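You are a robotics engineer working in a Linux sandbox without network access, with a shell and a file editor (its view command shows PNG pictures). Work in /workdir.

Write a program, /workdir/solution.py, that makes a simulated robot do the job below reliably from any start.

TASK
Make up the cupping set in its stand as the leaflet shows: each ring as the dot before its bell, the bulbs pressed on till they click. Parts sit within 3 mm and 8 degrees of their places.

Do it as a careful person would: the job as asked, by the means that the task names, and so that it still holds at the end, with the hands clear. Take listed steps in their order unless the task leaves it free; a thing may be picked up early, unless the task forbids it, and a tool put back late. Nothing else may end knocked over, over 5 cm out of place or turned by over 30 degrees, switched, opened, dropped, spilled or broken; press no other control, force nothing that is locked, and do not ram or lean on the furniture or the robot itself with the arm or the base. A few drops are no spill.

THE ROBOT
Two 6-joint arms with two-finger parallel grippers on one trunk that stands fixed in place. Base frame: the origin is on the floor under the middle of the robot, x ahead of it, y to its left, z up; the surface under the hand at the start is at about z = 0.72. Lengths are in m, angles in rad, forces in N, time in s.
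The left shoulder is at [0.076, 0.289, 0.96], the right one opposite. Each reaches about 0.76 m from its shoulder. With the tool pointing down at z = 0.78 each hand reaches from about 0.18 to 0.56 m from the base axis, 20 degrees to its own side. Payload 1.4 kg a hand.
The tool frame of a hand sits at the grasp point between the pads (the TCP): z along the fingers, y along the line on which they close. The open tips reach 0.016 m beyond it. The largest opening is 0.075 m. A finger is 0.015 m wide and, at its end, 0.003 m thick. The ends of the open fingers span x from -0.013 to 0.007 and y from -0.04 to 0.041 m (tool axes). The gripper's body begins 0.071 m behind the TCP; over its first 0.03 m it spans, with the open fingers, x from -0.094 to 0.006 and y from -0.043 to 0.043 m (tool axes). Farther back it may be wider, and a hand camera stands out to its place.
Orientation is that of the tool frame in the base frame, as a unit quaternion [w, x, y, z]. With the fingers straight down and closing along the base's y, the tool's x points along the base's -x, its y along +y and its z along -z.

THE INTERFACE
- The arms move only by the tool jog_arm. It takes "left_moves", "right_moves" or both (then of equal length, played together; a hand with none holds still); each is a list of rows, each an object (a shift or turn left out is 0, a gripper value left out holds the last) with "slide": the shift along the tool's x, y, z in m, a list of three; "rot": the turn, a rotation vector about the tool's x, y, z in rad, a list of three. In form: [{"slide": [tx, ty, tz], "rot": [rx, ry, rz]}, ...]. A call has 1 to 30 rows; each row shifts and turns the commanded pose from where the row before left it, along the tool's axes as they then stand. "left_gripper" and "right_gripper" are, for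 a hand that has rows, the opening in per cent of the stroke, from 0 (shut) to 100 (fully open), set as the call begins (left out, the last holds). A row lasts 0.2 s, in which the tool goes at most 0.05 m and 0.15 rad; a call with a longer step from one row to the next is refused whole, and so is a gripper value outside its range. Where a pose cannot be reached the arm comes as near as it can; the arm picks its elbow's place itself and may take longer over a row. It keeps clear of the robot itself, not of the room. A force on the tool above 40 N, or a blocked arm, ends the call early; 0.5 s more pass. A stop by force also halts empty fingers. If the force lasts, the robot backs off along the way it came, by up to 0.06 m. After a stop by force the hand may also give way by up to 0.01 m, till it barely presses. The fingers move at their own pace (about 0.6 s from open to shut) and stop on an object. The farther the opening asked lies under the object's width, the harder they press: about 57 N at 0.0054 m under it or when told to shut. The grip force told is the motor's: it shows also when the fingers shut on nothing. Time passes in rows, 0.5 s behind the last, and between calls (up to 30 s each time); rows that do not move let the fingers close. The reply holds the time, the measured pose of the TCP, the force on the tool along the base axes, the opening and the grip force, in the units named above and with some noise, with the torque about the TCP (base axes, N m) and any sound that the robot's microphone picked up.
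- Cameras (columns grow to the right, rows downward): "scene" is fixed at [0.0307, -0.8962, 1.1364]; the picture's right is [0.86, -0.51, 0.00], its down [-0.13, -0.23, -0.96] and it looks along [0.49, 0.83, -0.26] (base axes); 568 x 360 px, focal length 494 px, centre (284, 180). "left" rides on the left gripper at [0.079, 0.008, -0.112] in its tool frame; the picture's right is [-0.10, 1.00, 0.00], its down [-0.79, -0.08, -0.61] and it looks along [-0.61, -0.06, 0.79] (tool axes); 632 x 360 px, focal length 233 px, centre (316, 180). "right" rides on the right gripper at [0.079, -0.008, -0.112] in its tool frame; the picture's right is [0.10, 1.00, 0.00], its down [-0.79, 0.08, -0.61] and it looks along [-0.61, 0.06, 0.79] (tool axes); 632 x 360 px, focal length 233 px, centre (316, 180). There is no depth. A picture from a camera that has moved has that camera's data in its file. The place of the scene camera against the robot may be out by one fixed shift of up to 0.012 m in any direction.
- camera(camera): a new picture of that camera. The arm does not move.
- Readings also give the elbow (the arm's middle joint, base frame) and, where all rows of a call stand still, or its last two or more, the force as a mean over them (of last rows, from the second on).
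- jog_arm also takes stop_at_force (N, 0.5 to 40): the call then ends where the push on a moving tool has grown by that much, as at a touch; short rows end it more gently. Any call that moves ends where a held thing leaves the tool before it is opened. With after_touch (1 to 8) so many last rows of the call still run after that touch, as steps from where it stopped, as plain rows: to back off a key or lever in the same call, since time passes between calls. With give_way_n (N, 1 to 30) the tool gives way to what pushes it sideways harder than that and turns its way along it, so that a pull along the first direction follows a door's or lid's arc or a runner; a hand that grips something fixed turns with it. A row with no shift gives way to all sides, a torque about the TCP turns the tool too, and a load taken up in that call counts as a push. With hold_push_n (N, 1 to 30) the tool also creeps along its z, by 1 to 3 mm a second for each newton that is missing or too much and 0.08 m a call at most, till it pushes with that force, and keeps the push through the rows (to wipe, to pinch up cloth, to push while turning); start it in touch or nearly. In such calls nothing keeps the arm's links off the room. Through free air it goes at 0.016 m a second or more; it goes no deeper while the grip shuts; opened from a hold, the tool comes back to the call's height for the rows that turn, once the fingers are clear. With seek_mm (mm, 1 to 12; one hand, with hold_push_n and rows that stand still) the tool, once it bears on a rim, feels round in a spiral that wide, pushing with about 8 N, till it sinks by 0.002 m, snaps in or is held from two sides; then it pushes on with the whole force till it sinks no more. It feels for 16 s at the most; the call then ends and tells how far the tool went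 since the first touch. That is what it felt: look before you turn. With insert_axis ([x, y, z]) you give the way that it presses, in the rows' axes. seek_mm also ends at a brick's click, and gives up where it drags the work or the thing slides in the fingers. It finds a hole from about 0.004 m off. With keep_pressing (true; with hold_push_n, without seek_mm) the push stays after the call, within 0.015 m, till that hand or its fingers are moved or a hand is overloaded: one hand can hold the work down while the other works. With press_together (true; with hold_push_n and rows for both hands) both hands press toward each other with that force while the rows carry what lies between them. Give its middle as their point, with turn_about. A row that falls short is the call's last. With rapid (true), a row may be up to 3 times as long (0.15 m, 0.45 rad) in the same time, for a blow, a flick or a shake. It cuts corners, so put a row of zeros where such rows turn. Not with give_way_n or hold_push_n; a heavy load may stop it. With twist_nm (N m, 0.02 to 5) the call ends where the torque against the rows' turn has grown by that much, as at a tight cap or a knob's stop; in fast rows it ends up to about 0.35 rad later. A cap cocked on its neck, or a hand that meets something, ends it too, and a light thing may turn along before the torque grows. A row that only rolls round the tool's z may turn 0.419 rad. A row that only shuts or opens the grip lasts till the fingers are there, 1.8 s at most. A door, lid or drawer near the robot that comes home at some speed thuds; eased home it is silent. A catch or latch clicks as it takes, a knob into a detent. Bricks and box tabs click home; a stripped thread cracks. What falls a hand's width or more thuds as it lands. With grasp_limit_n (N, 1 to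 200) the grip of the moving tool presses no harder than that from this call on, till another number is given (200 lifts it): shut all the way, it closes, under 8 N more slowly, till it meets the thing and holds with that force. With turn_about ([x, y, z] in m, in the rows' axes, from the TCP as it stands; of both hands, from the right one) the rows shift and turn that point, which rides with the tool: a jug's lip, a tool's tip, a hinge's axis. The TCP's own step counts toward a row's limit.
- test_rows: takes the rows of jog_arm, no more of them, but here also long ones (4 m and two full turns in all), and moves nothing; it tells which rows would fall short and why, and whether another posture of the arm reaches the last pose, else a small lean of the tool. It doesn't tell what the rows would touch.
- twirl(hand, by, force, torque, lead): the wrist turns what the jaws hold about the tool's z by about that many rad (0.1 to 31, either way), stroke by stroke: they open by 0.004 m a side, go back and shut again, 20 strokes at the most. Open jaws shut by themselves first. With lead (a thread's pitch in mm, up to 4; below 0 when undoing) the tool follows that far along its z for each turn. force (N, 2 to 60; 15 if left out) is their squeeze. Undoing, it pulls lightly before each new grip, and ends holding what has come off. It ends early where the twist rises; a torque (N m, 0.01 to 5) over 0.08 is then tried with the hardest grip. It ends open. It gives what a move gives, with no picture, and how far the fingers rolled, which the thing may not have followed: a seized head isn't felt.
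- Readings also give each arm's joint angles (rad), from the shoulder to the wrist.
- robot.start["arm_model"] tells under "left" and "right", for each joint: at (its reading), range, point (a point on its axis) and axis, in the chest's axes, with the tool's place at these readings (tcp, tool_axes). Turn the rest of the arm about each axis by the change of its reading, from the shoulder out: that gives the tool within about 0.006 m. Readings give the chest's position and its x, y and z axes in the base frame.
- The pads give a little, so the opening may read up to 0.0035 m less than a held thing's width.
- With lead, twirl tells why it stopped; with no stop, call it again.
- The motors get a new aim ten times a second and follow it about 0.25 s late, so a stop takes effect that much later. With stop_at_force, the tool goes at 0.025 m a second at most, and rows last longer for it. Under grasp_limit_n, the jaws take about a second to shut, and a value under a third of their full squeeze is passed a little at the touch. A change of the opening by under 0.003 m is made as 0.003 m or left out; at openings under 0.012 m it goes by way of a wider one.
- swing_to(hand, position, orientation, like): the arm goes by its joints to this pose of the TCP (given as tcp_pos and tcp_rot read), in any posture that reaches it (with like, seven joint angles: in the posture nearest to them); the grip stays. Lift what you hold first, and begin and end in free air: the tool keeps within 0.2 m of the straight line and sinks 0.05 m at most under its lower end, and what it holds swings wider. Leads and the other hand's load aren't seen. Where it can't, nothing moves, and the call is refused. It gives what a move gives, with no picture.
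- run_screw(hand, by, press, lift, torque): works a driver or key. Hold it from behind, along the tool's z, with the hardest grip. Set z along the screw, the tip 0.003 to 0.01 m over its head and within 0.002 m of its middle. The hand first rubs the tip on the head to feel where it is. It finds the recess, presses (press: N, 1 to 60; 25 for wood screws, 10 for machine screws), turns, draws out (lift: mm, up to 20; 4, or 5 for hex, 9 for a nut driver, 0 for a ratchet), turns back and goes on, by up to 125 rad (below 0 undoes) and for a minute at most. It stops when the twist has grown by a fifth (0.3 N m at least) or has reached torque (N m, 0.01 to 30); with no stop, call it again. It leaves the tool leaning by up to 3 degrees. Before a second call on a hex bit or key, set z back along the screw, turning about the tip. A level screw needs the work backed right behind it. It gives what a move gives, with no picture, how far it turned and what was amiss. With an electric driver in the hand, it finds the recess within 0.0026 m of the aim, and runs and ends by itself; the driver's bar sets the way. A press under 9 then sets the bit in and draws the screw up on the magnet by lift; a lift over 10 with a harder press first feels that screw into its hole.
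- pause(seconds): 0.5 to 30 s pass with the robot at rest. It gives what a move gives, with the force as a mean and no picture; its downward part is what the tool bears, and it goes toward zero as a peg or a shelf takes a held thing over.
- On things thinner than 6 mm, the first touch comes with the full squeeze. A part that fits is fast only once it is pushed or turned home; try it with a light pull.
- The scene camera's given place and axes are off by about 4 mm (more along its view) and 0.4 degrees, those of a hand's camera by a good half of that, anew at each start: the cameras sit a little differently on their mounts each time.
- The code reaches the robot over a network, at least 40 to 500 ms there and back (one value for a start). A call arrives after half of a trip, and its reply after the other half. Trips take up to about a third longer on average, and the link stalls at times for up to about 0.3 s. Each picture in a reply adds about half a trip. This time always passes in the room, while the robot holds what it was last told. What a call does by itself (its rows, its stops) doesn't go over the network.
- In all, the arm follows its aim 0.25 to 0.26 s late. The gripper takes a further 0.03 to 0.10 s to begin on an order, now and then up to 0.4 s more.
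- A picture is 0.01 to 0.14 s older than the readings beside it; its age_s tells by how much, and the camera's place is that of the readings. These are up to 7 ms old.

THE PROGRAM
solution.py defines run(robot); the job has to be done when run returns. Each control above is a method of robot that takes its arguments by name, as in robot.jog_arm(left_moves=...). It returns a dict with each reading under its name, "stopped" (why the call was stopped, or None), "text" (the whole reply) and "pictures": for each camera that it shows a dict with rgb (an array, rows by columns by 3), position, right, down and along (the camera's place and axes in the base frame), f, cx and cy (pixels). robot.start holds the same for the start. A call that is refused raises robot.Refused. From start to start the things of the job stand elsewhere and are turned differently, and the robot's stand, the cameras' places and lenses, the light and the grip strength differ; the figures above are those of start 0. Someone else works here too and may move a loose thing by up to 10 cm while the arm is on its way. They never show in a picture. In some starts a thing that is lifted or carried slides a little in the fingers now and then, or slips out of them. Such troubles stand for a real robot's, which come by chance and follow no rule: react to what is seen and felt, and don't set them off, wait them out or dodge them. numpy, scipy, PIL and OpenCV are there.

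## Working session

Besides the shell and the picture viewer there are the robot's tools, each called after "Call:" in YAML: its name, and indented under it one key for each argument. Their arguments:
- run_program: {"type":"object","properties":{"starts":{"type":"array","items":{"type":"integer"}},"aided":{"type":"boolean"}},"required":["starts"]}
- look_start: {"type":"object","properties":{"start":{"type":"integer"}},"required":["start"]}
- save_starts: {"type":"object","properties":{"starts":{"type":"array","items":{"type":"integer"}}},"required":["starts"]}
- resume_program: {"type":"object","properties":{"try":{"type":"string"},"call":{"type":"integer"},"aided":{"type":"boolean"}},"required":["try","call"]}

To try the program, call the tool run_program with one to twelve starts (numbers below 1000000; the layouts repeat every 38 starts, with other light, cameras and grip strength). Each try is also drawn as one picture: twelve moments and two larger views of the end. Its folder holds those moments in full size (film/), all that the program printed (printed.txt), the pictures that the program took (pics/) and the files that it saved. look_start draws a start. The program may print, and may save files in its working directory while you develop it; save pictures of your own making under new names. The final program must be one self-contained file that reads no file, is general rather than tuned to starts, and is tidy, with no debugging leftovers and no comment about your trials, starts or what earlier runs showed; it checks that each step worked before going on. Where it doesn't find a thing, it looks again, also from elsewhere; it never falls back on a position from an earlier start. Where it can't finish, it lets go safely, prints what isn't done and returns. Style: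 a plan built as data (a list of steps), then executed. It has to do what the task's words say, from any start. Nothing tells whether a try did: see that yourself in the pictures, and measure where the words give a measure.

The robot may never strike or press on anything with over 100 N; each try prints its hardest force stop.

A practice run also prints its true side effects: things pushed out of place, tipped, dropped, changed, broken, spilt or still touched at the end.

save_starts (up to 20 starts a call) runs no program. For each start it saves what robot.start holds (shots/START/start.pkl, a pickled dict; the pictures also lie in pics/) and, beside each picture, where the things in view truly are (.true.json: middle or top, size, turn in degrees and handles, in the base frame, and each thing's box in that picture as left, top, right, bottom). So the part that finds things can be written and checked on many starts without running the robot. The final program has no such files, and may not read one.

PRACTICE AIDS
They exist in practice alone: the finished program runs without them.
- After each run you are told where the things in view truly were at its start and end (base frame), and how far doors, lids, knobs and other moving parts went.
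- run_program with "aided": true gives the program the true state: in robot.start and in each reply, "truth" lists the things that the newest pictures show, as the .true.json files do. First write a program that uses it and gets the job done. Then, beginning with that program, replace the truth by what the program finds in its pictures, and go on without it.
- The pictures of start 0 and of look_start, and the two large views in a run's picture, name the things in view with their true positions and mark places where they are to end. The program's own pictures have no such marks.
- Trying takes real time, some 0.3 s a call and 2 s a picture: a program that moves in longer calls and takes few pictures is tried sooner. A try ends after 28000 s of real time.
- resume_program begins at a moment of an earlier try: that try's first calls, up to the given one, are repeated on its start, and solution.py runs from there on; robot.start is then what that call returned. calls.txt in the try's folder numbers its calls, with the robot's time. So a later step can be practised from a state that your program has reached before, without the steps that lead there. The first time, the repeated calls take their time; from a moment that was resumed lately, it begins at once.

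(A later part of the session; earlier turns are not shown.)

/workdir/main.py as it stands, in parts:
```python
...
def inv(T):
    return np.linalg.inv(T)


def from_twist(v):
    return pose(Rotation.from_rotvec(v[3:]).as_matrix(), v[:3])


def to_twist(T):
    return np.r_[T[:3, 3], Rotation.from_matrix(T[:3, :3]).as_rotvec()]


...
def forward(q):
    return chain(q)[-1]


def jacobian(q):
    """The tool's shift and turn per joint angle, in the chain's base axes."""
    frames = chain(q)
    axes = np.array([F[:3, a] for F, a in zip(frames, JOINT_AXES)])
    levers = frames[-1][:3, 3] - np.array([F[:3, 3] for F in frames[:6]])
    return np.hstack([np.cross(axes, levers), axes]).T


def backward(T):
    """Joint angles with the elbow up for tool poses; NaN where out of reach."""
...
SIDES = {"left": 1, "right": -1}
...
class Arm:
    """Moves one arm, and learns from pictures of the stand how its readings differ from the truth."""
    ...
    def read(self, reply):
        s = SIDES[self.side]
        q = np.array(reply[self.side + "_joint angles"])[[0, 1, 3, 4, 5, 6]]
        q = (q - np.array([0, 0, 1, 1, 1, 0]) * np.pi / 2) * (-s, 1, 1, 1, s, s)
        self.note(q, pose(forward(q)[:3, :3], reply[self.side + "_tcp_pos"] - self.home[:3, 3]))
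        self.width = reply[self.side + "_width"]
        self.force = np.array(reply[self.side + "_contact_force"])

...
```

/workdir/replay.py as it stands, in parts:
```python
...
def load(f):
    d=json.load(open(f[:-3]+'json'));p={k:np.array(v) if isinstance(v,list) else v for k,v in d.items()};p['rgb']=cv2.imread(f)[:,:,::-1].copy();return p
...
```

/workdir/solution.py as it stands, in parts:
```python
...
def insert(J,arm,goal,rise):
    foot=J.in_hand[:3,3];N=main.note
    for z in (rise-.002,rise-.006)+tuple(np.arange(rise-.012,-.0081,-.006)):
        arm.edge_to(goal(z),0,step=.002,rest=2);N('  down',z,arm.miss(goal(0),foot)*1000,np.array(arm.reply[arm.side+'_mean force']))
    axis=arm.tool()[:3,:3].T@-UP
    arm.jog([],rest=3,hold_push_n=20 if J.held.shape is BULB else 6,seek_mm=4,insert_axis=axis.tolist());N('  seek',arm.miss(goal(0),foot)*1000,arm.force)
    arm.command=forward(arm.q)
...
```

View /workdir/tmp/a.png

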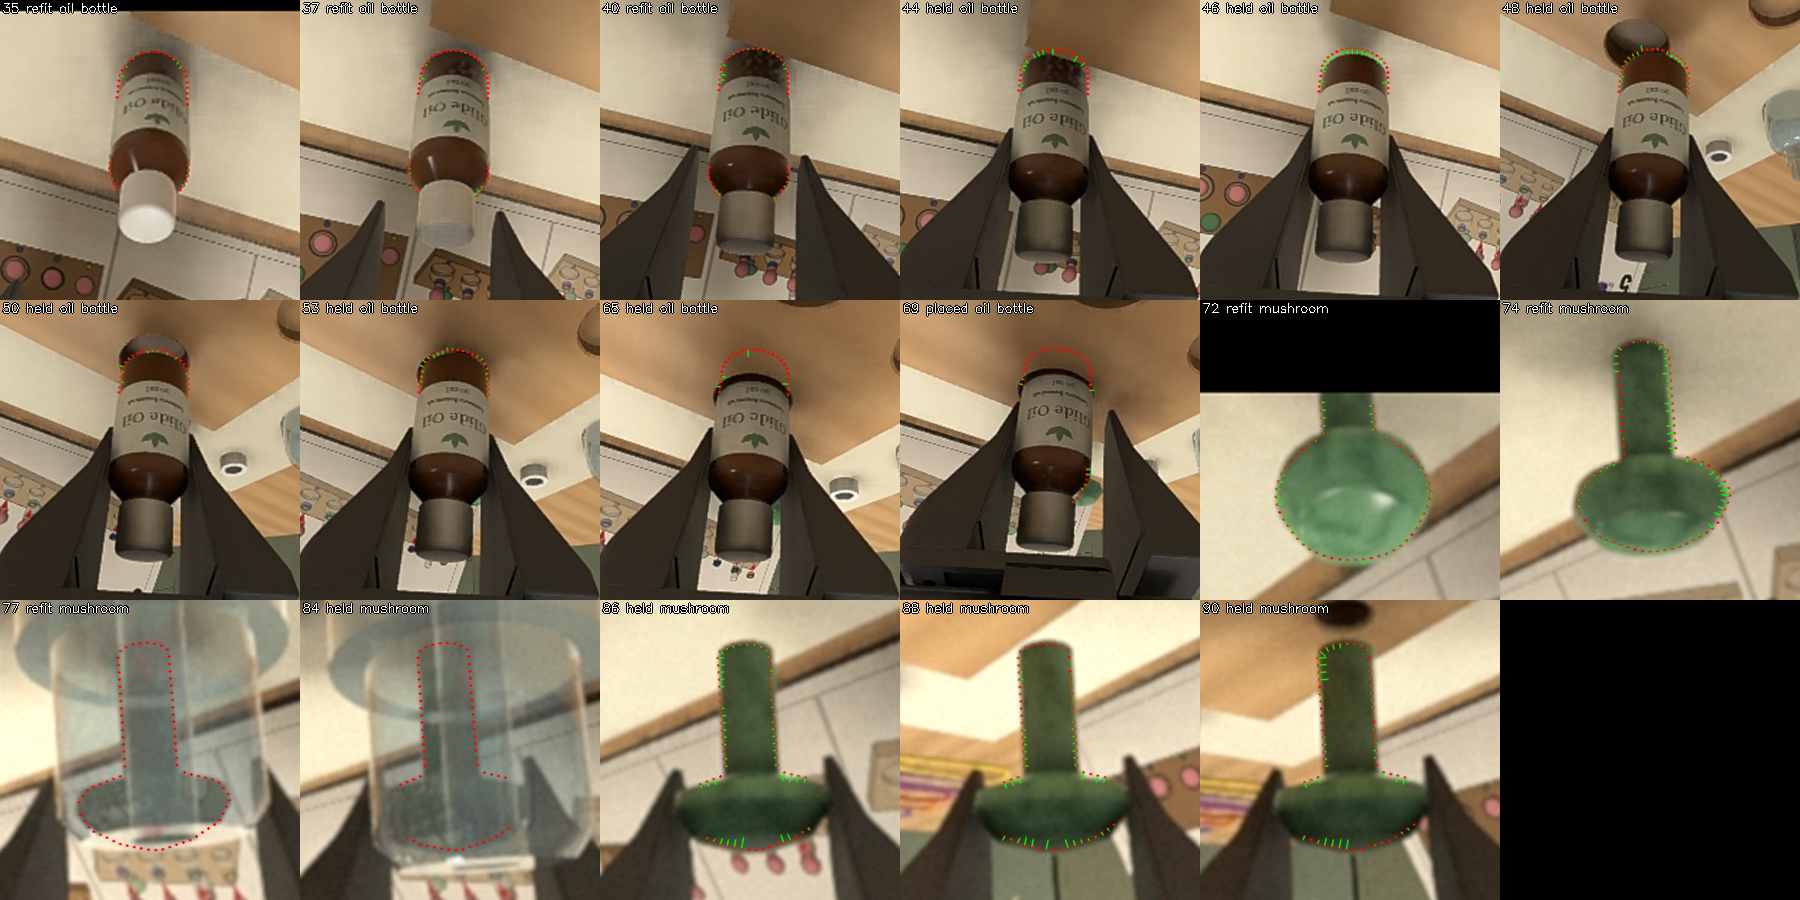

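```bash
cd /workdir && grep -v "not fitted" runs/013_start0/out.txt | grep -E "=====|shut|call|seek|placed" | sed -n 14,200p | cut -c1-170; echo; grep -v "not fitted" runs/013_start1/out.txt | grep -E "=====|shut|call|seek|placed" | cut -c1-170
```

```text
151 266s   call jog_arm stopped in row 3 (left hand): it sank and bears again, or is held from two sides; the commanded pose is now the measured one the left tool went si
151 266s   seek [ -8.9   3.6 -10.3] [ 1.2  0.3 -0.6]
156 269s placed tiny bell at [-22. 108.  56.] t0 err [-12. -80.  25.] true t74 0/0 None
156 269s ===== small bell ('left', 15, 0.0154, np.float64(1.1))
166 280s shut 0.0149 0.0154 16.8 [11.3  0.  57.1] [-14.8  -0.  -55.4]
181 312s   call jog_arm None the left tool went since the first touch: [-0.0002, -0.0004, 0.0]
181 312s   seek [-3.1  2.9 -6.5] [-2.3  1.7  8.5]
186 315s placed small bell at [-22.2  47.4  55.6] t0 err [-3.2  3.4 -7.4] true t0 4/31 None
186 315s ===== medium bell ('right', 5, 0.046, np.float64(0.7))
206 341s shut 0.0441 0.046 17.0 [-3.9  0.3 16.8] [ -3.7   0.  -57.2]
231 380s   call jog_arm None the right tool went since the first touch: [0.0002, -0.0007, 0.0]
231 380s   seek [-2.2  1.2 -5.7] [-2.   1.1  8.5]
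236 383s placed medium bell at [-21.9 -21.5  56. ] t1 err [-2.9  2.5 -7. ] true t0 11/40 None
236 383s ===== large bell ('right', 0, 0.054, np.float64(0.7))
255 406s shut 0.0053 0.054 17.1 [-4.6  1.4 17.6] [  1.2  -0.2 -57.3]
280 444s   call jog_arm None the right tool went since the first touch: [0.0001, -0.0002, 0.0003]
280 444s   seek [-0.5  2.7 -5.2] [6.9 3.1 8.5]
285 447s placed large bell at [-22. -96.  56.] t0 err [-60.  -6.  -7.] true t0 0/16 None
285 447s ===== yellow ring ('left', -10, 0.0246, np.float64(1.7))
305 473s shut 0.0252 0.0246 9.1 [-3.8 -6.2 18.4] [ 10.5   1.1 -56.3]
333 525s   call jog_arm None the left tool went since the first touch: [0.0008, -0.001, -0.0028]
333 525s   seek [-0.  -3.1 35.5] [ 1.7 -4.3  9.5]
338 528s placed yellow ring at [-23.  106.9  71.9] t2 err [ 6.  -6.1 34.9] true t0 8/36 None
338 528s ===== green ring ('right', 0, 0.0246, np.float64(2.1))
358 555s shut 0.0248 0.0246 3.5 [-1.4  0.1 16.7] [  0.3   0.  -57.3]
386 602s   call jog_arm None the right tool went since the first touch: [0.0003, 0.0001, -0.0023]
386 602s   seek [ 2.6  2.1 -0.4] [2.4 1.7 9.2]
391 605s placed green ring at [-21.4  46.9  71.3] t0 err [ 4.6  0.9 34.3] true t0 2/61 None
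391 605s ===== blue ring ('right', 0, 0.0246, np.float64(2.3))
411 630s shut 0.0 0.0246 12.1 [-18.9  -0.2  16.1] [  4.1   0.  -57.2]
438 670s   call jog_arm stopped in row 3 (right hand): it sank and bears again, or is held from two sides; the commanded pose is now the measured one the right tool went 
438 670s   seek [18.6 17.3 26.3] [-1.7 -0.4 -1.1]
443 673s placed blue ring at [-22. -21.  71.] t0 err [  4. -67.  34.] true t0 0/7 None
443 673s ===== purple ring ('right', 0, 0.0246, np.float64(2.4))
455 690s shut 0.0244 0.0246 7.9 [-0.6  0.1 17. ] [  0.1  -0.2 -57.3]
477 724s   call jog_arm stopped in row 3 (right hand): it sank and bears again, or is held from two sides; the commanded pose is now the measured one the right tool went 
477 724s   seek [-4.   0.9 25.4] [-0.1 -0.4 -0.1]
482 727s placed purple ring at [-21.  -95.7  71.5] t0 err [-6.  -6.7 38.5] true t23 4/57 None
482 727s ===== bulb ('left', -65, 0.036, np.float64(2.5))
502 752s shut 0.0298 0.036 16.3 [-26.7   7.4  12.9] [ 51.9  -0.6 -24.3]
529 802s   call jog_arm None the left tool went since the first touch: [0.0005, 0.0, 0.0064]
529 802s   seek [4.9 1.9 4.2] [ 3.5  2.  11.2]
534 805s placed bulb at [-22.  108.   99.5] t0 err [116.  -49.   75.5] true t74 0/49 None
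534 805s ===== bulb ('left', -35, 0.036, np.float64(1.5))
546 824s   call jog_arm stopped in row 3 (left hand): the force on the tool passed its limit at 49 N (the readings are from after the stop); the commanded pose is now the
548 825s   call jog_arm None stops so far: 1, the hardest at 49 N
549 826s   call jog_arm None stops so far: 1, the hardest at 49 N
550 827s   call jog_arm None stops so far: 1, the hardest at 49 N
551 827s   call jog_arm None stops so far: 1, the hardest at 49 N
552 828s   call jog_arm None stops so far: 1, the hardest at 49 N
553 829s   call jog_arm None stops so far: 1, the hardest at 49 N
554 832s   call jog_arm None stops so far: 1, the hardest at 49 N
554 832s shut 0.0301 0.036 15.9 [-25.7 -13.3  30. ] [ 34.4   1.3 -45.8]
556 834s   call jog_arm None stops so far: 1, the hardest at 49 N
558 841s   call jog_arm None stops so far: 1, the hardest at 49 N
559 846s   call jog_arm None stops so far: 1, the hardest at 49 N
561 847s   call jog_arm None stops so far: 1, the hardest at 49 N
563 848s   call jog_arm None stops so far: 1, the hardest at 49 N
564 849s   call jog_arm None stops so far: 1, the hardest at 49 N
566 850s   call jog_arm None stops so far: 1, the hardest at 49 N
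567 851s   call jog_arm None stops so far: 1, the hardest at 49 N
568 851s   call jog_arm None stops so far: 1, the hardest at 49 N
569 852s   call jog_arm None stops so far: 1, the hardest at 49 N
570 853s   call jog_arm None stops so far: 1, the hardest at 49 N
571 854s   call jog_arm None stops so far: 1, the hardest at 49 N
572 855s   call jog_arm None stops so far: 1, the hardest at 49 N
573 856s   call jog_arm None stops so far: 1, the hardest at 49 N
574 858s   call jog_arm None stops so far: 1, the hardest at 49 N
575 860s   call jog_arm None stops so far: 1, the hardest at 49 N
576 881s   call jog_arm None the left tool went since the first touch: [-0.0015, -0.0008, 0.0001] | stops so far: 1, the hardest at 49 N
576 881s   seek [-16.3   3.5  30.6] [ 3.5 -6.5  7.5]
578 882s   call jog_arm None stops so far: 1, the hardest at 49 N
580 884s   call jog_arm None stops so far: 1, the hardest at 49 N
581 884s placed bulb at [-22.   47.   99.5] t0 err [29.   2.  48.5] true t113 0/68 None
581 884s ===== bulb ('right', 55, 0.036, np.float64(1.6))
582 891s   call jog_arm None stops so far: 1, the hardest at 49 N
583 893s   call jog_arm None stops so far: 1, the hardest at 49 N
584 899s   call jog_arm None stops so far: 1, the hardest at 49 N
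585 902s   call jog_arm None stops so far: 1, the hardest at 49 N
587 903s   call jog_arm None stops so far: 1, the hardest at 49 N
589 904s   call jog_arm None stops so far: 1, the hardest at 49 N
590 905s   call jog_arm None stops so far: 1, the hardest at 49 N
591 906s   call jog_arm None stops so far: 1, the hardest at 49 N
593 907s   call jog_arm None stops so far: 1, the hardest at 49 N
594 910s   call jog_arm None stops so far: 1, the hardest at 49 N
594 910s shut 0.0288 0.036 16.8 [23.7  0.2 22. ] [-46.7   0.2 -33.2]
596 912s   call jog_arm None stops so far: 1, the hardest at 49 N
598 918s   call jog_arm None stops so far: 1, the hardest at 49 N
599 921s   call jog_arm None stops so far: 1, the hardest at 49 N
601 922s   call jog_arm None stops so far: 1, the hardest at 49 N
603 923s   call jog_arm None stops so far: 1, the hardest at 49 N
605 924s   call jog_arm None stops so far: 1, the hardest at 49 N
606 926s   call jog_arm None stops so far: 1, the hardest at 49 N
607 928s   call jog_arm None stops so far: 1, the hardest at 49 N
608 929s   call jog_arm None stops so far: 1, the hardest at 49 N
609 948s   call jog_arm None the right tool went since the first touch: [0.0007, -0.0013, -0.0016] | stops so far: 1, the hardest at 49 N
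609 948s   seek [-20.2 -10.8  10.5] [-5.8 -2.7 13.2]
611 949s   call jog_arm None stops so far: 1, the hardest at 49 N
613 951s   call jog_arm None stops so far: 1, the hardest at 49 N
614 951s placed bulb at [-22.  -21.   99.5] t0 err [ 43.  -76.   48.5] true t113 0/14 None
614 951s ===== bulb ('right', 50, 0.036, np.float64(1.2))
615 958s   call jog_arm None stops so far: 1, the hardest at 49 N
616 960s   call jog_arm None right hand out of reach, approached as far as the arm can: row 9 (row 9: joint 4 at its end (1 is at the shoulder); short by 0.009 m and 0.05
618 962s   call jog_arm None stops so far: 1, the hardest at 49 N
620 963s   call jog_arm None stops so far: 1, the hardest at 49 N
621 964s   call jog_arm None stops so far: 1, the hardest at 49 N
622 964s   call jog_arm None stops so far: 1, the hardest at 49 N
623 965s   call jog_arm None stops so far: 1, the hardest at 49 N
624 966s   call jog_arm None stops so far: 1, the hardest at 49 N
625 967s   call jog_arm None stops so far: 1, the hardest at 49 N
626 968s   call jog_arm None stops so far: 1, the hardest at 49 N
628 969s   call jog_arm None stops so far: 1, the hardest at 49 N
629 970s   call jog_arm None stops so far: 1, the hardest at 49 N
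630 971s   call jog_arm None stops so far: 1, the hardest at 49 N
631 974s   call jog_arm None stops so far: 1, the hardest at 49 N
631 974s shut 0.0288 0.036 16.1 [21.  -0.2 23.3] [-43.7   0.1 -37.1]
633 975s   call jog_arm None stops so far: 1, the hardest at 49 N
635 982s   call jog_arm None stops so far: 1, the hardest at 49 N
636 983s   call jog_arm None stops so far: 1, the hardest at 49 N
638 985s   call jog_arm None stops so far: 1, the hardest at 49 N
640 986s   call jog_arm None stops so far: 1, the hardest at 49 N
641 987s   call jog_arm None stops so far: 1, the hardest at 49 N
642 988s   call jog_arm None stops so far: 1, the hardest at 49 N
643 988s   call jog_arm None stops so far: 1, the hardest at 49 N
644 989s   call jog_arm None stops so far: 1, the hardest at 49 N
645 990s   call jog_arm None stops so far: 1, the hardest at 49 N
646 991s   call jog_arm None stops so far: 1, the hardest at 49 N
648 992s   call jog_arm None stops so far: 1, the hardest at 49 N
649 992s   call jog_arm None stops so far: 1, the hardest at 49 N
650 993s   call jog_arm None stops so far: 1, the hardest at 49 N
651 994s   call jog_arm None stops so far: 1, the hardest at 49 N
652 995s   call jog_arm None stops so far: 1, the hardest at 49 N
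653 996s   call jog_arm None stops so far: 1, the hardest at 49 N
654 997s   call jog_arm None stops so far: 1, the hardest at 49 N
655 999s   call jog_arm None stops so far: 1, the hardest at 49 N
656 1000s   call jog_arm None stops so far: 1, the hardest at 49 N
657 1002s   call jog_arm None stops so far: 1, the hardest at 49 N
658 1021s   call jog_arm None the right tool went since the first touch: [0.0039, 0.0008, 0.0] | stops so far: 1, the hardest at 49 N
658 1021s   seek [ 3.9 -0.1 45. ] [-1.5 -0.3 10.5]
660 1022s   call jog_arm None stops so far: 1, the hardest at 49 N
662 1024s   call jog_arm None stops so far: 1, the hardest at 49 N
663 1024s placed bulb at [-22.  -96.   99.5] t0 err [11.   6.  44.5] true t0 0/0 None
664 1031s   call jog_arm None stops so far: 1, the hardest at 49 N
665 1032s   call jog_arm None stops so far: 1, the hardest at 49 N

33 96s ===== oil bottle ('left', 45, 0.032600000000000004, np.float64(1.7))
42 121s shut 0.0305 0.0326 24.6 [33.8  0.  37.3] [-40.5  -0.1 -40.5]
58 159s   call jog_arm None the left tool went since the first touch: [0.0005, -0.0006, 0.0]
58 159s   seek [-9.4  4.3  7.2] [0.5 0.8 6.1]
63 163s placed oil bottle at [44.  70.1 63. ] t0 err [-1.   1.1  4. ] true t0 2/13 None
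63 163s ===== mushroom ('left', 30, 0.0376, np.float64(0.8))
82 187s shut 0.0347 0.0376 21.4 [ 3.6 -0.2 26. ] [-26.9  -0.1 -50.6]
108 231s   call jog_arm None the left tool went since the first touch: [0.0018, -0.0004, -0.0003]
108 231s   seek [ 8.1 -2.2 -7.6] [2.2 1.7 7.7]
113 235s placed mushroom at [ 43.3 -60.6  40.7] t1 err [ 5.3 -0.6 -5.3] true t73 8/44 None
113 235s ===== tiny bell ('left', 5, 0.03, np.float64(0.7))
132 257s shut 0.0283 0.03 16.0 [-20.3  -3.9  18. ] [ -0.2   1.1 -57.3]
157 300s   call jog_arm None the left tool went since the first touch: [0.0003, -0.0005, -0.0013]
157 300s   seek [ 28.6 -11.3  -4.8] [-1.7 -1.1 10.2]
162 304s placed tiny bell at [-22.6 107.1  56.1] t0 err [24.4 -8.9 -6.9] true t0 5/17 None
162 304s ===== small bell ('left', 30, 0.038, np.float64(1.4))
181 327s shut 0.0364 0.038 16.7 [ 0.4  0.8 20.4] [-28.4  -0.1 -49.8]
206 372s   call jog_arm None the left tool went since the first touch: [0.0007, -0.0005, -0.0001]
206 372s   seek [-4.   0.5 -4.9] [-0.7  0.  10.2]
211 376s placed small bell at [-21.2  45.9  54.5] t2 err [-0.2  0.9 -0.5] true t0 32/55 None
211 376s ===== medium bell ('right', 25, 0.046, np.float64(1.3))
223 398s shut 0.0445 0.046 16.1 [ 6.   0.4 25.2] [-24.4   0.  -51.8]
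241 435s   call jog_arm None the right tool went since the first touch: [-0.0001, 0.0, -0.0007]
241 435s   seek [-7.  -9.9 -5. ] [ 2.2 -0.1  8.7]
246 439s placed medium bell at [-21.  -21.4  57.2] t1 err [ 0.   1.6 -3.8] true t21 13/54 None
246 439s ===== large bell ('right', 10, 0.054, np.float64(0.9))
265 461s shut 0.0524 0.054 16.2 [-15.8   0.4  19.6] [ -6.2  -0.1 -57. ]
290 505s   call jog_arm None the right tool went since the first touch: [0.0012, -0.0005, -0.0027]
290 505s   seek [26.7 28.9 17.2] [ -4.1 -10.3   9.2]
295 509s placed large bell at [-22.3 -95.5  56. ] t1 err [20.7 26.5 17. ] true t0 2/18 None
295 509s ===== yellow ring ('left', 0, 0.0246, np.float64(1.5))
315 536s shut 0.0232 0.0246 5.6 [-14.9  -0.7  17.2] [  3.5   0.1 -57.2]
342 585s   call jog_arm None the left tool went since the first touch: [-0.0023, -0.0017, 0.0007]
342 585s   seek [7.3 0.9 2. ] [-3.2  2.4  8.9]
347 589s placed yellow ring at [-22. 108.  71.] t0 err [12. -6. 34.] true t0 0/35 None
347 589s ===== green ring ('left', 0, 0.0246, np.float64(1.8))
366 612s shut 0.0 0.0246 41.6 [ 2.4 -0.4 17.5] [ -0.4   0.1 -57.3]
393 660s   call jog_arm None the left tool went since the first touch: [0.0, -0.0006, -0.001]
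393 660s   seek [-6.8  3.7 -3.6] [ 4.2 -0.3  9.9]
398 664s placed green ring at [-22.  47.  71.] t0 err [ 12. -67.  34.] true t0 0/50 None
398 664s ===== blue ring ('left', 0, 0.0246, np.float64(2.4))
417 690s shut 0.0 0.0246 42.5 [ 2.8 10.2 30.3] [ -0.5  -2.6 -57.2]
444 741s   call jog_arm None the left tool went since the first touch: [0.0, 0.0, 0.0]
444 741s   seek [-0.8  2.3 48. ] [ 0.1 -1.6  8.6]
449 745s placed blue ring at [-22. -21.  71.] t0 err [89. 54. 56.] true t8 0/0 None
449 745s ===== purple ring ('right', 15, 0.0246, np.float64(2.7))
469 778s shut 0.0 0.0246 13.4 [39.7 -8.  25.4] [-21.    0.2 -53.3]
496 827s   call jog_arm None the right tool went since the first touch: [0.0, 0.0004, -0.0005]
496 827s   seek [-18.8 -28.4  61.9] [5.4 2.  7.2]
501 831s placed purple ring at [-22. -96.  71.] t0 err [ 89. -21.  56.] true t8 0/24 None
501 831s ===== bulb ('left', 55, 0.036, np.float64(1.3))
521 861s shut 0.0 0.036 26.1 [21.5  0.  15.9] [-46.4   0.1 -33.6]
548 911s   call jog_arm None the left tool went since the first touch: [0.0084, 0.0, -0.0045]
548 911s   seek [-36.7   4.7  38.3] [-0.5  0.9  9.4]
553 915s placed bulb at [-22.  108.   99.5] t0 err [187.   14.   83.5] true t75 0/0 None
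553 915s ===== bulb ('left', 50, 0.036, np.float64(1.3))
555 925s   call jog_arm None left hand out of reach, approached as far as the arm can: row 9 (row 9: joint 4 at its end (1 is at the shoulder); short by 0.008 m and 0.052
569 939s shut 0.0277 0.036 15.2 [19.7 16.  29.2] [-43.4  -2.2 -37.3]
590 972s   call jog_arm None the left tool went since the first touch: [0.0102, -0.0037, -0.0021]
590 972s   seek [-18.2   6.3  42.3] [-4.3  1.3  7.9]
595 976s placed bulb at [-22.   46.7  99.1] t0 err [-10.   23.7  59.1] true t74 3/15 None
595 976s ===== bulb ('left', 20, 0.036, np.float64(0.5))
615 1007s shut 0.0106 0.036 19.0 [-3.2  2.8 20.8] [-18.3  -0.7 -54.3]
617 1009s   call jog_arm stopped in row 3 (left hand): the held thing left the tool; the commanded pose is now the measured one stopped in row 3 (left hand): the held thi
630 1045s   call jog_arm None the left tool went since the first touch: [0.0004, -0.0006, 0.0]
630 1045s   seek [-1.7  1.6 44.9] [-1.1  1.1 12.4]
635 1049s placed bulb at [-22.  -21.   99.5] t0 err [-11.  -44.   59.5] true t74 0/0 None
635 1049s ===== bulb ('right', 60, 0.036, np.float64(1.4))
655 1078s shut 0.028 0.036 15.1 [ 4.8  6.5 14.5] [-47.2  -0.8 -32.4]
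659 1082s   call jog_arm None right hand out of reach, approached as far as the arm can: row 6 (row 6: joint 4 at its end (1 is at the shoulder); short by 0.011 m and 0.0
682 1121s   call jog_arm None the right tool went since the first touch: [0.0085, 0.0047, -0.0004]
682 1121s   seek [-16.  -14.   43.2] [ 1.1 -1.1  8.7]
687 1125s placed bulb at [-22.  -96.   99.5] t0 err [-58.   60.   75.5] true t74 0/17 None
```

```bash
cd /workdir && ls; cat runs/012_start0/solution.py | head -60; ls runs/011_start0 runs/012_start0 runs/010_start24
```

```text
__pycache__
ba.py
build.py
c1.py
c2.py
c3.py
c4.py
c5.py
c6.py
c7.py
dbg.py
dev.py
exp.py
fing.py
kin.py
kin0.py
l1.py
l2.py
lay.py
main.py
mont.py
p0.py
p1.py
pics
replay.py
runs
shots
sim.py
solution.py
src
start0
t1.py
t10.py
t11.py
t12.py
t13.py
t14.py
t15.py
t16.py
t17.py
t17b.py
t2.py
t3.py
t4.py
t5.py
t6.py
t7.py
t8.py
t9.py
tmp
trk0.py
up.py
v.py
import sys; sys.path.insert(0,'/workdir')
import main
from main import *
from dev import *
def run(robot):
    J=Job(robot);rng=np.random.default_rng(1);f=open('out.txt','w')
    for b in J.arms: J.park(b)
    for a,p,t in ((J.arms[0],(.42,-.18,-.07),.2),(J.arms[1],(.45,.2,-.07),.8)):
        for k in range(6):
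            G=tool_pose(np.array(p)+rng.normal(size=3)*(.02,.02,0),np.arctan2(p[1],p[0])+rng.normal()*.3,t)
            a.jog(forward(joint_path([a.q,backward(shifted(G,UP*.05))])[1:]));out=[]
            Rr=turn(2,-a.q[0])
            last=shifted(G,UP*.05)
            for z in (.03,.02,.015,.01,.006,.003,.003,.003,.003,0,-.005,-.01):
                g=shifted(G,UP*z);miss=to_twist(inv(forward(a.q))@last);gain=(1,1,1,.4,.4,.4)
                a.jog([g@inv(last)@a.command@from_twist(miss*gain)],step=.045 if k%2 else .003,rest=k//3)
                last=g;out.append('%5.1f %4.1f %4.1f|'%tuple(Rr@(forward(a.q)[:3,3]-g[:3,3])*1000))
            print(a.side[0],k,''.join(out),file=f,flush=True)
        J.park(a)
runs/010_start24:
calls.txt
film
film.png
log.pkl
out.txt
pics
printed.txt
solution.py

runs/011_start0:
calls.txt
film
film.png
lag.pkl
pics
printed.txt
solution.py

runs/012_start0:
calls.txt
film
film.png
out.txt
pics
printed.txt
solution.py
```

```bash
cd /workdir && cat runs/012_start0/out.txt; cat runs/011_start0/solution.py | head -40; cat > tmp/fr.py <<'E'
import sys; sys.path.insert(0,'/workdir')
from main import *
import pickle
np.set_printoptions(precision=1,suppress=True,linewidth=170)
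calls,V,notes=pickle.load(open('/workdir/runs/013_start%s/log.pkl'%sys.argv[1],'rb'))
class Rb: pass
st=pickle.load(open('/workdir/shots/%s/start.pkl'%sys.argv[1],'rb'))
r=Rb();r.start=st
A={s:Arm(r,s) for s in SIDES}
for i,(n,k,rep) in enumerate(calls):
    if n!='jog_arm': continue
    if 'hold_push_n' in k: break
    s='left' if 'left_moves' in k else 'right';a=A[s];c0=backward(a.command)
    for row in k[s+'_moves']: a.command=a.command@from_twist(np.r_[row['slide'],row.get('rot',(0,0,0))])
    q0=a.q;a.read(rep)
    if i>32: print(i+1,s[0],len(k[s+'_moves']),'dc',(backward(a.command)-c0)*1000,'dq',(a.q-q0)*1000,'lead',(backward(a.command)-a.q)*1000)
E
python tmp/fr.py 0; python tmp/fr.py 1
```

```text
l 0   1.4 -0.3  1.7| -2.4  0.1 -7.5|  1.6 -0.4  5.5| -1.5  0.2 -1.4|  1.2 -0.3  1.8|  0.1  0.4 -1.1| -0.1  0.5 -1.2| -0.1 -0.3 -0.3|  0.1  0.0 -0.0|  0.4 -1.2  0.3|  0.3  1.3  2.1|  0.7  0.8  1.4|
l 1   1.1  0.6 -1.1| -1.7 -1.3 -1.1|  0.7 -0.4  2.0| -1.1 -0.2 -3.3| -0.2  0.2  1.7|  1.7 -0.5  3.5| -1.4  0.3 -4.5|  1.0 -0.5  2.2|  0.4  0.2  0.1| -1.3  0.4 -1.2|  0.5 -0.6  2.2|  1.0  0.1  1.8|
l 2  -0.3 -0.9  1.5| -0.2 -0.9 -1.5|  0.7 -0.4  1.9| -0.6  0.2 -2.1|  0.3  0.4  0.3| -0.7 -0.4 -0.6| -0.9  0.9 -0.6| -0.1 -1.2  0.6|  1.5 -0.6  1.9|  0.2  0.2  0.1| -0.3  0.7 -1.2|  1.2  0.4  3.9|
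l 3  -0.9  0.2  0.8| -1.1  0.6 -1.1|  0.9 -0.2  3.1| -0.8 -0.1  0.1|  0.8 -1.2  1.4|  0.1 -0.1 -1.1|  0.1 -0.1 -1.1|  0.1  0.1 -1.1|  0.7 -0.6  0.4|  0.6 -0.5  2.5|  0.6 -0.5  0.4| -0.3 -0.1 -0.3|
l 4  -2.3 -0.2 -3.4|  1.3 -0.5  5.5| -0.2  0.7 -3.0|  0.2 -0.7 -0.9| -0.4  0.3 -0.3| -0.5  0.2 -0.7| -1.0  0.3 -0.2|  0.4 -1.4  1.9|  1.1  0.8  2.0| -1.8  1.6 -3.2|  1.1 -0.8  3.8|  0.7  0.1  1.1|
l 5  -1.7 -0.2 -0.6|  0.7  0.9  0.8|  2.1  0.7  2.8| -2.1  0.1 -3.8|  0.7 -0.5  3.5| -0.8 -0.2 -1.2|  0.6  0.3  1.5|  0.2 -0.7 -0.5|  0.2 -0.1 -0.4|  0.6  0.3  0.6| -0.6  0.5 -1.1| -0.4  0.5 -0.3|
r 0  -0.5  0.1 -0.5|  0.7  0.6  1.2|  0.7 -0.1  0.2|  0.0  0.2 -0.4| -0.2  0.1  0.1|  1.4 -1.0  0.3| -1.5 -0.3 -2.6| -1.0  0.1 -2.0| -0.3  0.0 -0.6|  0.7  0.6  3.3|  0.8 -0.2  0.4| -0.1 -0.7  0.7|
r 1   0.6  1.0 -1.0|  0.1  0.6  0.5|  0.6  0.4 -0.2| -0.3  0.6  0.5|  0.4 -1.0  0.6|  0.6 -0.2  0.5| -0.1  0.4 -0.5| -0.1  0.4 -0.2| -0.4 -0.1 -0.3|  0.0 -1.5  1.5|  0.4  1.0  0.9| -0.6 -0.3 -0.7|
r 2   1.0 -0.5  7.6| -0.4 -0.9 -1.0| -0.3  0.2  0.3|  0.5 -0.5  0.2| -1.1  0.8 -0.0| -0.3 -0.6 -0.4|  0.4  1.0 -0.0|  0.5  0.4 -0.3|  0.5 -0.3 -0.3| -0.7  0.5  0.3|  0.6 -0.6  1.5| -0.1 -0.9 -0.8|
r 3  -1.3  0.6  3.7| -0.0 -0.6 -1.3|  0.3 -0.3  1.3| -0.5 -0.4  1.0|  0.6 -0.4  0.3|  0.1  0.9 -1.1| -0.4 -0.3 -1.5| -0.4 -0.3 -1.4| -0.5  0.2 -1.3| -0.5 -0.2  1.6|  2.0 -0.0  2.7| -1.5 -0.6 -0.8|
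r 4   2.2  1.1  5.9| -0.3  1.2  1.3|  0.1  0.5 -1.1| -0.9 -0.1 -0.7| -0.2 -0.4  0.8|  1.0 -0.2  0.4|  0.8 -0.5  0.3|  0.1 -0.1 -1.3| -0.2 -1.1 -1.2| -0.2  0.2  1.1|  0.9  1.1  0.8| -1.4  0.5 -0.0|
r 5   3.3  0.0  6.2|  0.2  0.2 -1.5| -0.1  0.1  0.3|  0.2  0.5  0.7| -0.1 -0.3  1.4|  0.0 -0.4 -1.1|  0.1 -0.0 -0.8|  0.1 -0.0 -0.8| -0.3 -0.2 -1.0| -1.4 -0.3 -0.0|  0.5 -0.2  1.3|  0.2 -0.4 -0.1|
import sys; sys.path.insert(0,'/workdir')
import main
from main import *
from dev import *
def run(robot):
    J=Job(robot);rng=np.random.default_rng(1);L=[]
    for b in J.arms: J.park(b)
    for a,p,t in ((J.arms[0],(.42,-.18,-.08),.2),(J.arms[1],(.45,.2,-.08),.8)):
        q0=backward(tool_pose(p,np.arctan2(p[1],p[0]),t));a.jog(forward(joint_path([a.q,q0])[1:]),rest=2)
        qc=q0.copy()
        for k in range(60):
            size=rng.choice([.002,.005,.01,.02,.04]);d=rng.normal(size=6)*size-.15*(qc-q0)
            qb=a.q.copy();qc=qc+d;a.jog([forward(qc)],step=rng.choice([.01,.045]));rec=[qb,qc.copy(),a.q.copy()]
            if k%4==0:
                for _ in range(2): a.read(robot.pause(seconds=1));rec.append(a.q.copy())
            L.append((a.side,rec))
        J.park(a)
    pickle.dump(L,open('lag.pkl','wb'))
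34 r 21 dc [  671.8  1066.3 -1076.5  -345.4   -81.7  -417.5] dq [  669.6  1061.1 -1072.4  -353.7   -79.3  -412.6] lead [ 5.2  4.1 -1.4  4.  -4.6 -5.2]
36 r 2 dc [   4.1   46.    90.8 -136.5   -1.    -2.2] dq [   6.5   66.3   55.7 -116.    -6.8   -1.6] lead [  2.8 -16.2  33.7 -16.5   1.2  -5.8]
38 r 1 dc [  1.6   3.2  34.  -35.5   0.9  -3.3] dq [  0.6   3.7  38.1 -30.9   4.7  -2.5] lead [  3.9 -16.8  29.6 -21.1  -2.6  -6.6]
39 r 3 dc [  2.   21.9  43.8 -72.7  -2.   -2.8] dq [  1.8   7.1  55.6 -82.7  -0.4  -5.9] lead [  4.1  -2.   17.8 -11.1  -4.1  -3.5]
41 r 1 dc [ 0.1 12.1 -0.6 -4.8 -1.8  1.9] dq [ -2.1   6.9  11.8 -16.7   0.5   0.9] lead [ 6.3  3.1  5.4  0.8 -6.5 -2.5]
42 r 1 dc [ -0.6   8.4 -13.   11.9  -2.    1.9] dq [  2.1  14.3 -22.4  22.1  -5.5  -1. ] lead [ 3.6 -2.8 14.7 -9.4 -2.9  0.3]
43 r 5 dc [0. 0. 0. 0. 0. 0.] dq [ 1.2  0.9  7.  -5.9 -0.6 -1. ] lead [ 2.4 -3.7  7.7 -3.5 -2.4  1.4]
45 r 4 dc [  1.5 -41.1 -53.6  97.7  -1.9   0.2] dq [ -0.3 -31.5 -41.4  86.9   0.2   0.3] lead [  4.2 -13.3  -4.5   7.3  -4.4   1.2]
47 r 11 dc [ 337.7  126.1 -344.1  214.5  -27.3  -71.3] dq [ 341.3  124.8 -359.2  233.3  -26.7  -69.4] lead [  0.6 -12.   10.5 -11.6  -5.1  -0.7]
49 r 3 dc [-15.9  51.6 -34.7  -9.   -0.1   8. ] dq [-18.8  45.2 -29.4 -12.8  -3.1   8.8] lead [ 3.5 -5.5  5.2 -7.7 -2.  -1.5]
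51 r 2 dc [ -0.6  56.6 -80.2  36.9  -1.6   0.1] dq [ -0.8  56.2 -83.1  40.   -0.5   0.9] lead [  3.7  -5.1   8.1 -10.8  -3.1  -2.2]
52 r 1 dc [ 0.7  3.4 -6.2  1.1 -1.3 -1.2] dq [ 0.1 -1.8  5.1 -4.3 -0.  -0. ] lead [ 4.3  0.1 -3.1 -5.4 -4.3 -3.4]
54 r 1 dc [ -0.1  -3.4   7.2 -13.8  -2.9  -0.1] dq [  0.3  -3.8  15.5 -21.8  -1.3   1.5] lead [  3.9   0.5 -11.4   2.5  -5.9  -5. ]
55 r 1 dc [ 0.  -0.7 -4.9  5.3 -1.4 -1.7] dq [ -1.4  24.4 -66.1  37.7  -3.3  -0.6] lead [  5.3 -24.7  49.8 -29.9  -4.1  -6.1]
56 r 1 dc [  1.1 -11.8  24.3 -16.8   1.2  -1.6] dq [ 1.6  0.6 -3.9  1.2  0.2 -3.6] lead [  4.8 -37.1  78.  -47.9  -3.1  -4.1]
57 r 1 dc [  1.7 -10.2  -0.1  -6.2   1.1   0.8] dq [  4.9 -40.8  87.8 -54.    0.1  -0.9] lead [ 1.7 -6.5 -9.9 -0.2 -2.  -2.4]
58 r 1 dc [  0.2   7.5 -10.8  13.1   1.2   1.7] dq [ -0.8  16.6 -43.   31.4  -0.1  -0.2] lead [  2.6 -15.6  22.3 -18.4  -0.8  -0.5]
59 r 1 dc [-0.9  2.8  8.3 -4.3  1.1  2. ] dq [  3.1 -20.6  70.7 -42.1  -0.1  -2.1] lead [ -1.5   7.8 -40.   19.4   0.4   3.6]
60 r 3 dc [ -1.6   8.3 -12.2   3.4   1.    3.4] dq [-3.2  2.4 -6.   0.6  0.1  2.2] lead [  0.1  13.6 -46.2  22.2   1.4   4.8]
61 r 5 dc [ -3.9   2.2  12.1 -14.1   0.    0.3] dq [ -5.2  37.9 -72.6  31.8  -0.4   2.3] lead [  1.4 -22.1  38.5 -23.7   1.8   2.9]
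62 r 6 dc [ -1.2  11.4   1.2 -12.2  -0.    0.4] dq [ -0.8  13.  -13.    0.9   0.3   0.7] lead [  1.  -23.7  52.6 -36.8   1.4   2.5]
63 r 5 dc [  0.3   4.7  14.3 -19.   -0.   -0.2] dq [  1.8   4.6  35.3 -33.9  -3.9   0.2] lead [ -0.5 -23.6  31.6 -22.    5.3   2.1]
34 l 27 dc [ -952.9  1307.1 -1394.8  -567.     57.6   408.2] dq [ -953.2  1260.9 -1331.   -594.9    56.    404.1] lead [ -1.   32.1 -53.9  28.3   3.8   4.6]
36 l 3 dc [  -2.    12.4  154.3 -167.     0.3   -0. ] dq [  -1.4   25.9  131.1 -155.     3.6    4.6] lead [ -1.6  18.6 -30.7  16.3   0.5  -0. ]
38 l 1 dc [ -2.2  43.6 -43.3   2.8   0.9   1.3] dq [ -1.4  40.9 -33.8  -5.1  -0.5   1.6] lead [ -2.4  21.3 -40.2  24.1   1.8  -0.3]
39 l 4 dc [ -1.4  39.8  12.7 -44.8   1.2  -0. ] dq [ -1.   50.9 -22.3 -27.6   0.7   0.7] lead [-2.9 10.2 -5.3  7.   2.3 -1. ]
41 l 1 dc [-0.9  5.5  3.7 -7.6  0.9  0.2] dq [ -0.9   6.5   6.5 -10.    0.7   0.7] lead [-2.8  9.1 -8.   9.3  2.6 -1.4]
42 l 5 dc [0. 0. 0. 0. 0. 0.] dq [  0.4  10.4 -17.7  13.3  -0.3  -0.3] lead [-3.1 -1.3  9.7 -3.9  2.8 -1.2]
44 l 4 dc [  0.8 -37.4 -61.1 104.4  -0.8  -2.6] dq [  0.5 -16.4 -76.4 121.8  -0.4  -0.4] lead [ -2.9 -22.3  25.1 -21.3   2.4  -3.4]
46 l 26 dc [ 245.  -693.3 1226.2 -546.1   16.3   14.9] dq [ 244.2 -719.  1254.1 -555.1   15.6   12.6] lead [ -2.    3.4  -2.8 -12.4   3.1  -1.1]
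48 l 3 dc [  3.   36.2  22.9 -57.5  -0.7  -2.2] dq [  3.   40.9  21.2 -55.1  -2.4  -1.4] lead [ -2.   -1.3  -1.1 -14.8   4.8  -1.9]
50 l 1 dc [ -0.2  21.5  -0.4 -22.2  -0.8  -0.5] dq [ -1.8  20.9   2.2 -22.1   1.6   0.6] lead [ -0.4  -0.8  -3.6 -14.9   2.4  -3. ]
51 l 1 dc [-0.7  0.3 -1.9 -3.6 -0.3 -1.1] dq [ 1.3  2.2 -2.4 -8.8  1.8 -0.2] lead [-2.4 -2.7 -3.1 -9.7  0.3 -3.8]
53 l 1 dc [-2.6  3.6 -9.3 14.2 -3.1 -1.1] dq [-3.5 -0.2 -4.   8.2 -1.2 -2.2] lead [-1.5  1.1 -8.4 -3.7 -1.5 -2.7]
54 l 5 dc [ 0.2 12.4 -1.6 -7.1 -2.   0.6] dq [-0.4 10.9  0.5 -5.4 -1.1  0.9] lead [ -0.8   2.6 -10.6  -5.4  -2.5  -3. ]
55 l 5 dc [ -0.    9.8   2.6 -12.5  -0.2   0. ] dq [ -0.2   9.7  -3.1 -14.6   0.2   0.2] lead [-0.6  2.7 -5.  -3.3 -2.8 -3.1]
56 l 5 dc [ -0.   15.    3.3 -18.3   0.1   0. ] dq [  0.5  16.6  -3.9 -13.8  -0.4  -2.4] lead [-1.2  1.   2.2 -7.8 -2.4 -0.7]
57 l 6 dc [  0.5  15.3   2.8 -18.   -0.   -0. ] dq [ -0.2  16.1   3.5 -20.6   0.1   0.1] lead [-0.5  0.3  1.4 -5.3 -2.5 -0.8]
```

```bash
cd /workdir && python - <<'E'
import sys; sys.path.insert(0,'/workdir')
from main import *
import pickle
np.set_printoptions(precision=3,suppress=True,linewidth=170)
calls,V,notes=pickle.load(open('/workdir/runs/013_start0/log.pkl','rb'))
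for i,(n,k,rep) in enumerate(calls[50:63],51):
    if n!='jog_arm': continue
    print(i,rep['right_joint angles'],rep['right_tcp_pos'],np.sum([r['slide'] for r in k['right_moves']],0)*1000, rep['right_contact_force'])
E
```

```text
51 [0.565, 1.278, 0.0, 0.489, 0.92, 1.623, 0.054] [0.5622, 0.0117, 0.8126] [ 2.916 -0.32   8.798] [-3.7, -2.7, 0.0]
52 [0.565, 1.279, 0.0, 0.487, 0.92, 1.623, 0.054] [0.5623, 0.0118, 0.8123] [-0.514  0.307  0.317] [-3.0, -1.4, -0.1]
54 [0.567, 1.281, 0.0, 0.489, 0.906, 1.625, 0.054] [0.5642, 0.0129, 0.811] [-2.197 -0.39   0.426] [6.9, 5.0, -1.8]
55 [0.565, 1.302, 0.0, 0.431, 0.939, 1.628, 0.054] [0.5667, 0.0129, 0.8156] [-0.729 -0.187 -1.482] [-9.5, -6.9, 0.3]
56 [0.567, 1.3, 0.0, 0.433, 0.937, 1.628, 0.058] [0.5665, 0.0141, 0.8164] [-0.213  0.911 -0.041] [0.9, 0.4, 0.7]
57 [0.572, 1.265, 0.0, 0.508, 0.89, 1.628, 0.059] [0.5643, 0.0162, 0.8154] [-5.457  1.272 -4.384] [1.9, 1.2, -1.7]
58 [0.571, 1.279, 0.0, 0.471, 0.918, 1.628, 0.059] [0.5644, 0.0157, 0.8175] [2.4   0.114 0.77 ] [-8.5, -5.0, -1.0]
59 [0.574, 1.255, 0.0, 0.55, 0.871, 1.628, 0.061] [0.5608, 0.0157, 0.8095] [ 2.932 -0.46   2.959] [7.0, 4.0, -0.9]
60 [0.571, 1.257, 0.0, 0.545, 0.871, 1.628, 0.059] [0.5626, 0.0145, 0.81] [-0.194 -0.871  1.33 ] [-0.9, -1.3, -1.7]
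61 [0.565, 1.295, 0.0, 0.471, 0.904, 1.628, 0.056] [0.5671, 0.0135, 0.8094] [ 1.576 -2.205  3.911] [-2.7, -1.2, -0.9]
62 [0.565, 1.309, 0.0, 0.454, 0.908, 1.628, 0.056] [0.5679, 0.0135, 0.806] [ 2.03  -0.531  5.825] [-2.9, -1.8, 0.9]
63 [0.567, 1.319, 0.0, 0.478, 0.88, 1.632, 0.056] [0.567, 0.0134, 0.7944] [2.411 0.348 5.461] [0.5, 0.9, -1.1]
```

```bash
cd /workdir && cat > tmp/fr.py <<'E'
import sys; sys.path.insert(0,'/workdir')
from main import *
import pickle
np.set_printoptions(precision=1,suppress=True,linewidth=170)
calls,V,notes=pickle.load(open('/workdir/runs/013_start%s/log.pkl'%sys.argv[1],'rb'))
class Rb: pass
st=pickle.load(open('/workdir/shots/%s/start.pkl'%sys.argv[1],'rb'))
r=Rb();r.start=st;K=np.array([80,80,80,10,10,10.])
A={s:Arm(r,s) for s in SIDES}
for i,(n,k,rep) in enumerate(calls):
    if n!='jog_arm': continue
    if 'hold_push_n' in k: break
    s='left' if 'left_moves' in k else 'right';a=A[s];c0=backward(a.command)
    for row in k[s+'_moves']: a.command=a.command@from_twist(np.r_[row['slide'],row.get('rot',(0,0,0))])
    q0=a.q;a.read(rep)
    tau=-jacobian(a.q).T@np.r_[rep[s+'_contact_force'],rep[s+'_wrist_torque']]
    T=forward(a.q+tau/K)
    if i>28: print(i+1,s[0],len(k[s+'_moves']),'tau/K',tau/K*1000,'lead',(backward(a.command)-a.q)*1000,'tgt-cmd',(T[:3,3]-a.command[:3,3])*1000,to_twist(T@inv(a.command))[3:]*1000)
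E
python tmp/fr.py 0
```

```text
31 r 24 tau/K [  4.   -2.6  -4.  -34.7   7.2  -1.7] lead [  5.4 -30.1  65.9 -34.2  -3.4  -5.3] tgt-cmd [9.7 4.6 5.6] [ 23.6 -36.8   5.5]
33 r 27 tau/K [-2.6  2.1  6.9 31.4 -8.  -1. ] lead [ 3.  -1.2  2.7 -4.3 -2.2 -0.3] tgt-cmd [-9.9  2.  -1.3] [13.  41.6 -6.9]
34 r 21 tau/K [  4.7  -7.1 -13.  -91.7  12.3  -2.3] lead [ 5.2  4.1 -1.4  4.  -4.6 -5.2] tgt-cmd [24.1  8.4 18.6] [  40.6 -111.9   10.9]
36 r 2 tau/K [  0.3  -5.6  -9.7 -65.5  -2.7  -0.3] lead [  2.8 -16.2  33.7 -16.5   1.2  -5.8] tgt-cmd [21.3  2.8 12.7] [ 13.7 -80.8   0.3]
38 r 1 tau/K [  3.4  -6.3  -9.9 -61.9  10.5   0.9] lead [  3.9 -16.8  29.6 -21.1  -2.6  -6.6] tgt-cmd [17.8  6.1 10.5] [ 24.2 -65.7  12.7]
39 r 3 tau/K [  0.3  16.1  22.9 131.4   0.2  -4.4] lead [  4.1  -2.   17.8 -11.1  -4.1  -3.5] tgt-cmd [-37.2 -10.7 -19.2] [-36.2 161.7  -2.8]
41 r 1 tau/K [ -4.4  18.1  30.9 189.   -9.8   6.3] lead [ 6.3  3.1  5.4  0.8 -6.5 -2.5] tgt-cmd [-52.6 -19.9 -24. ] [-61.1 220.7  -3.6]
42 r 1 tau/K [ -0.5  -5.8 -13.3 -89.4  -0.9   0.4] lead [ 3.6 -2.8 14.7 -9.4 -2.9  0.3] tgt-cmd [26.7  4.6 17.8] [  28.6 -107.3   -2.8]
43 r 5 tau/K [ -1.2  -7.1 -11.9 -70.5  -4.7  -3.3] lead [ 2.4 -3.7  7.7 -3.5 -2.4  1.4] tgt-cmd [21.6  3.1 13.9] [ 22.3 -87.3  -8.7]
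45 r 4 tau/K [  6.3  -2.5  15.9 151.6  16.   -4.9] lead [  4.2 -13.3  -4.5   7.3  -4.4   1.2] tgt-cmd [-41.8  -5.7 -19.2] [-22.8 175.1   4.3]
47 r 11 tau/K [ -6.3   2.4   2.5  15.2 -13.9   2.7] lead [  0.6 -12.   10.5 -11.6  -5.1  -0.7] tgt-cmd [-2.2 -8.2 -7.3] [-26.1  22.6  -7.7]
49 r 3 tau/K [  -3.2  -25.8  -42.2 -344.3   -8.2   -1.6] lead [ 3.5 -5.5  5.2 -7.7 -2.  -1.5] tgt-cmd [73.  40.3 68.8] [ 213.2 -343.6  -10.5]
51 r 2 tau/K [   2.9   -8.8  -13.1 -110.2    8.    -0.5] lead [  3.7  -5.1   8.1 -10.8  -3.1  -2.2] tgt-cmd [22.8 16.2 17.3] [ 74.3 -99.9   6.3]
52 r 1 tau/K [ -3.   -6.8  -9.6 -78.   -4.7  -1. ] lead [ 4.3  0.1 -3.1 -5.4 -4.3 -3.4] tgt-cmd [18.6  6.4 11.8] [ 44.9 -73.2  -5.5]
54 r 1 tau/K [ -4.4   1.9  15.8 179.   -8.8   4.2] lead [  3.9   0.5 -11.4   2.5  -5.9  -5. ] tgt-cmd [-38.2 -30.9 -17. ] [-115.4  170.3   -0.8]
55 r 1 tau/K [   6.7  -17.9  -29.1 -263.4   14.3   -4.5] lead [  5.3 -24.7  49.8 -29.9  -4.1  -6.1] tgt-cmd [53.5 38.9 48.4] [ 177.  -249.5   13.5]
56 r 1 tau/K [ 0.6  6.4  5.  24.6  0.5 -2.9] lead [  4.8 -37.1  78.  -47.9  -3.1  -4.1] tgt-cmd [-5.1 -5.6 -6.5] [-21.   37.8  -1.5]
57 r 1 tau/K [-0.3 -8.6 -1.  36.4 -3.5 -0.5] lead [ 1.7 -6.5 -9.9 -0.2 -2.  -2.4] tgt-cmd [-7.8 -6.8 -4.2] [-25.3  35.2  -1. ]
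58 r 1 tau/K [  -1.6  -23.7  -29.9 -229.1   -1.     0.7] lead [  2.6 -15.6  22.3 -18.4  -0.8  -0.5] tgt-cmd [50.  28.9 45.3] [ 145.8 -228.4   -3.4]
59 r 1 tau/K [  2.7   8.2  19.2 178.6   6.8   0.6] lead [ -1.5   7.8 -40.   19.4   0.4   3.6] tgt-cmd [-45.7 -25.4 -25.2] [-113.   187.5    3.7]
60 r 3 tau/K [  4.8 -15.  -11.1 -46.8   9.5  -1.9] lead [  0.1  13.6 -46.2  22.2   1.4   4.8] tgt-cmd [ 7.9 10.4 10.5] [ 42.8 -47.2   2.7]
61 r 5 tau/K [ -2.3 -11.4 -11.1 -69.9  -2.9   4.9] lead [  1.4 -22.1  38.5 -23.7   1.8   2.9] tgt-cmd [18.4  7.9 14.1] [ 41.2 -74.5  -4.4]
62 r 6 tau/K [  0.1   0.3  -5.5 -70.6  -1.4   0.4] lead [  1.  -23.7  52.6 -36.8   1.4   2.5] tgt-cmd [14.9  8.3  7.9] [ 35.3 -58.2  -4.2]
63 r 5 tau/K [-4.  -6.4 -2.2 10.7 -7.6 -0.6] lead [ -0.5 -23.6  31.6 -22.    5.3   2.1] tgt-cmd [-0.  -4.9 -1.2] [-17.1   7.9 -11.8]
```

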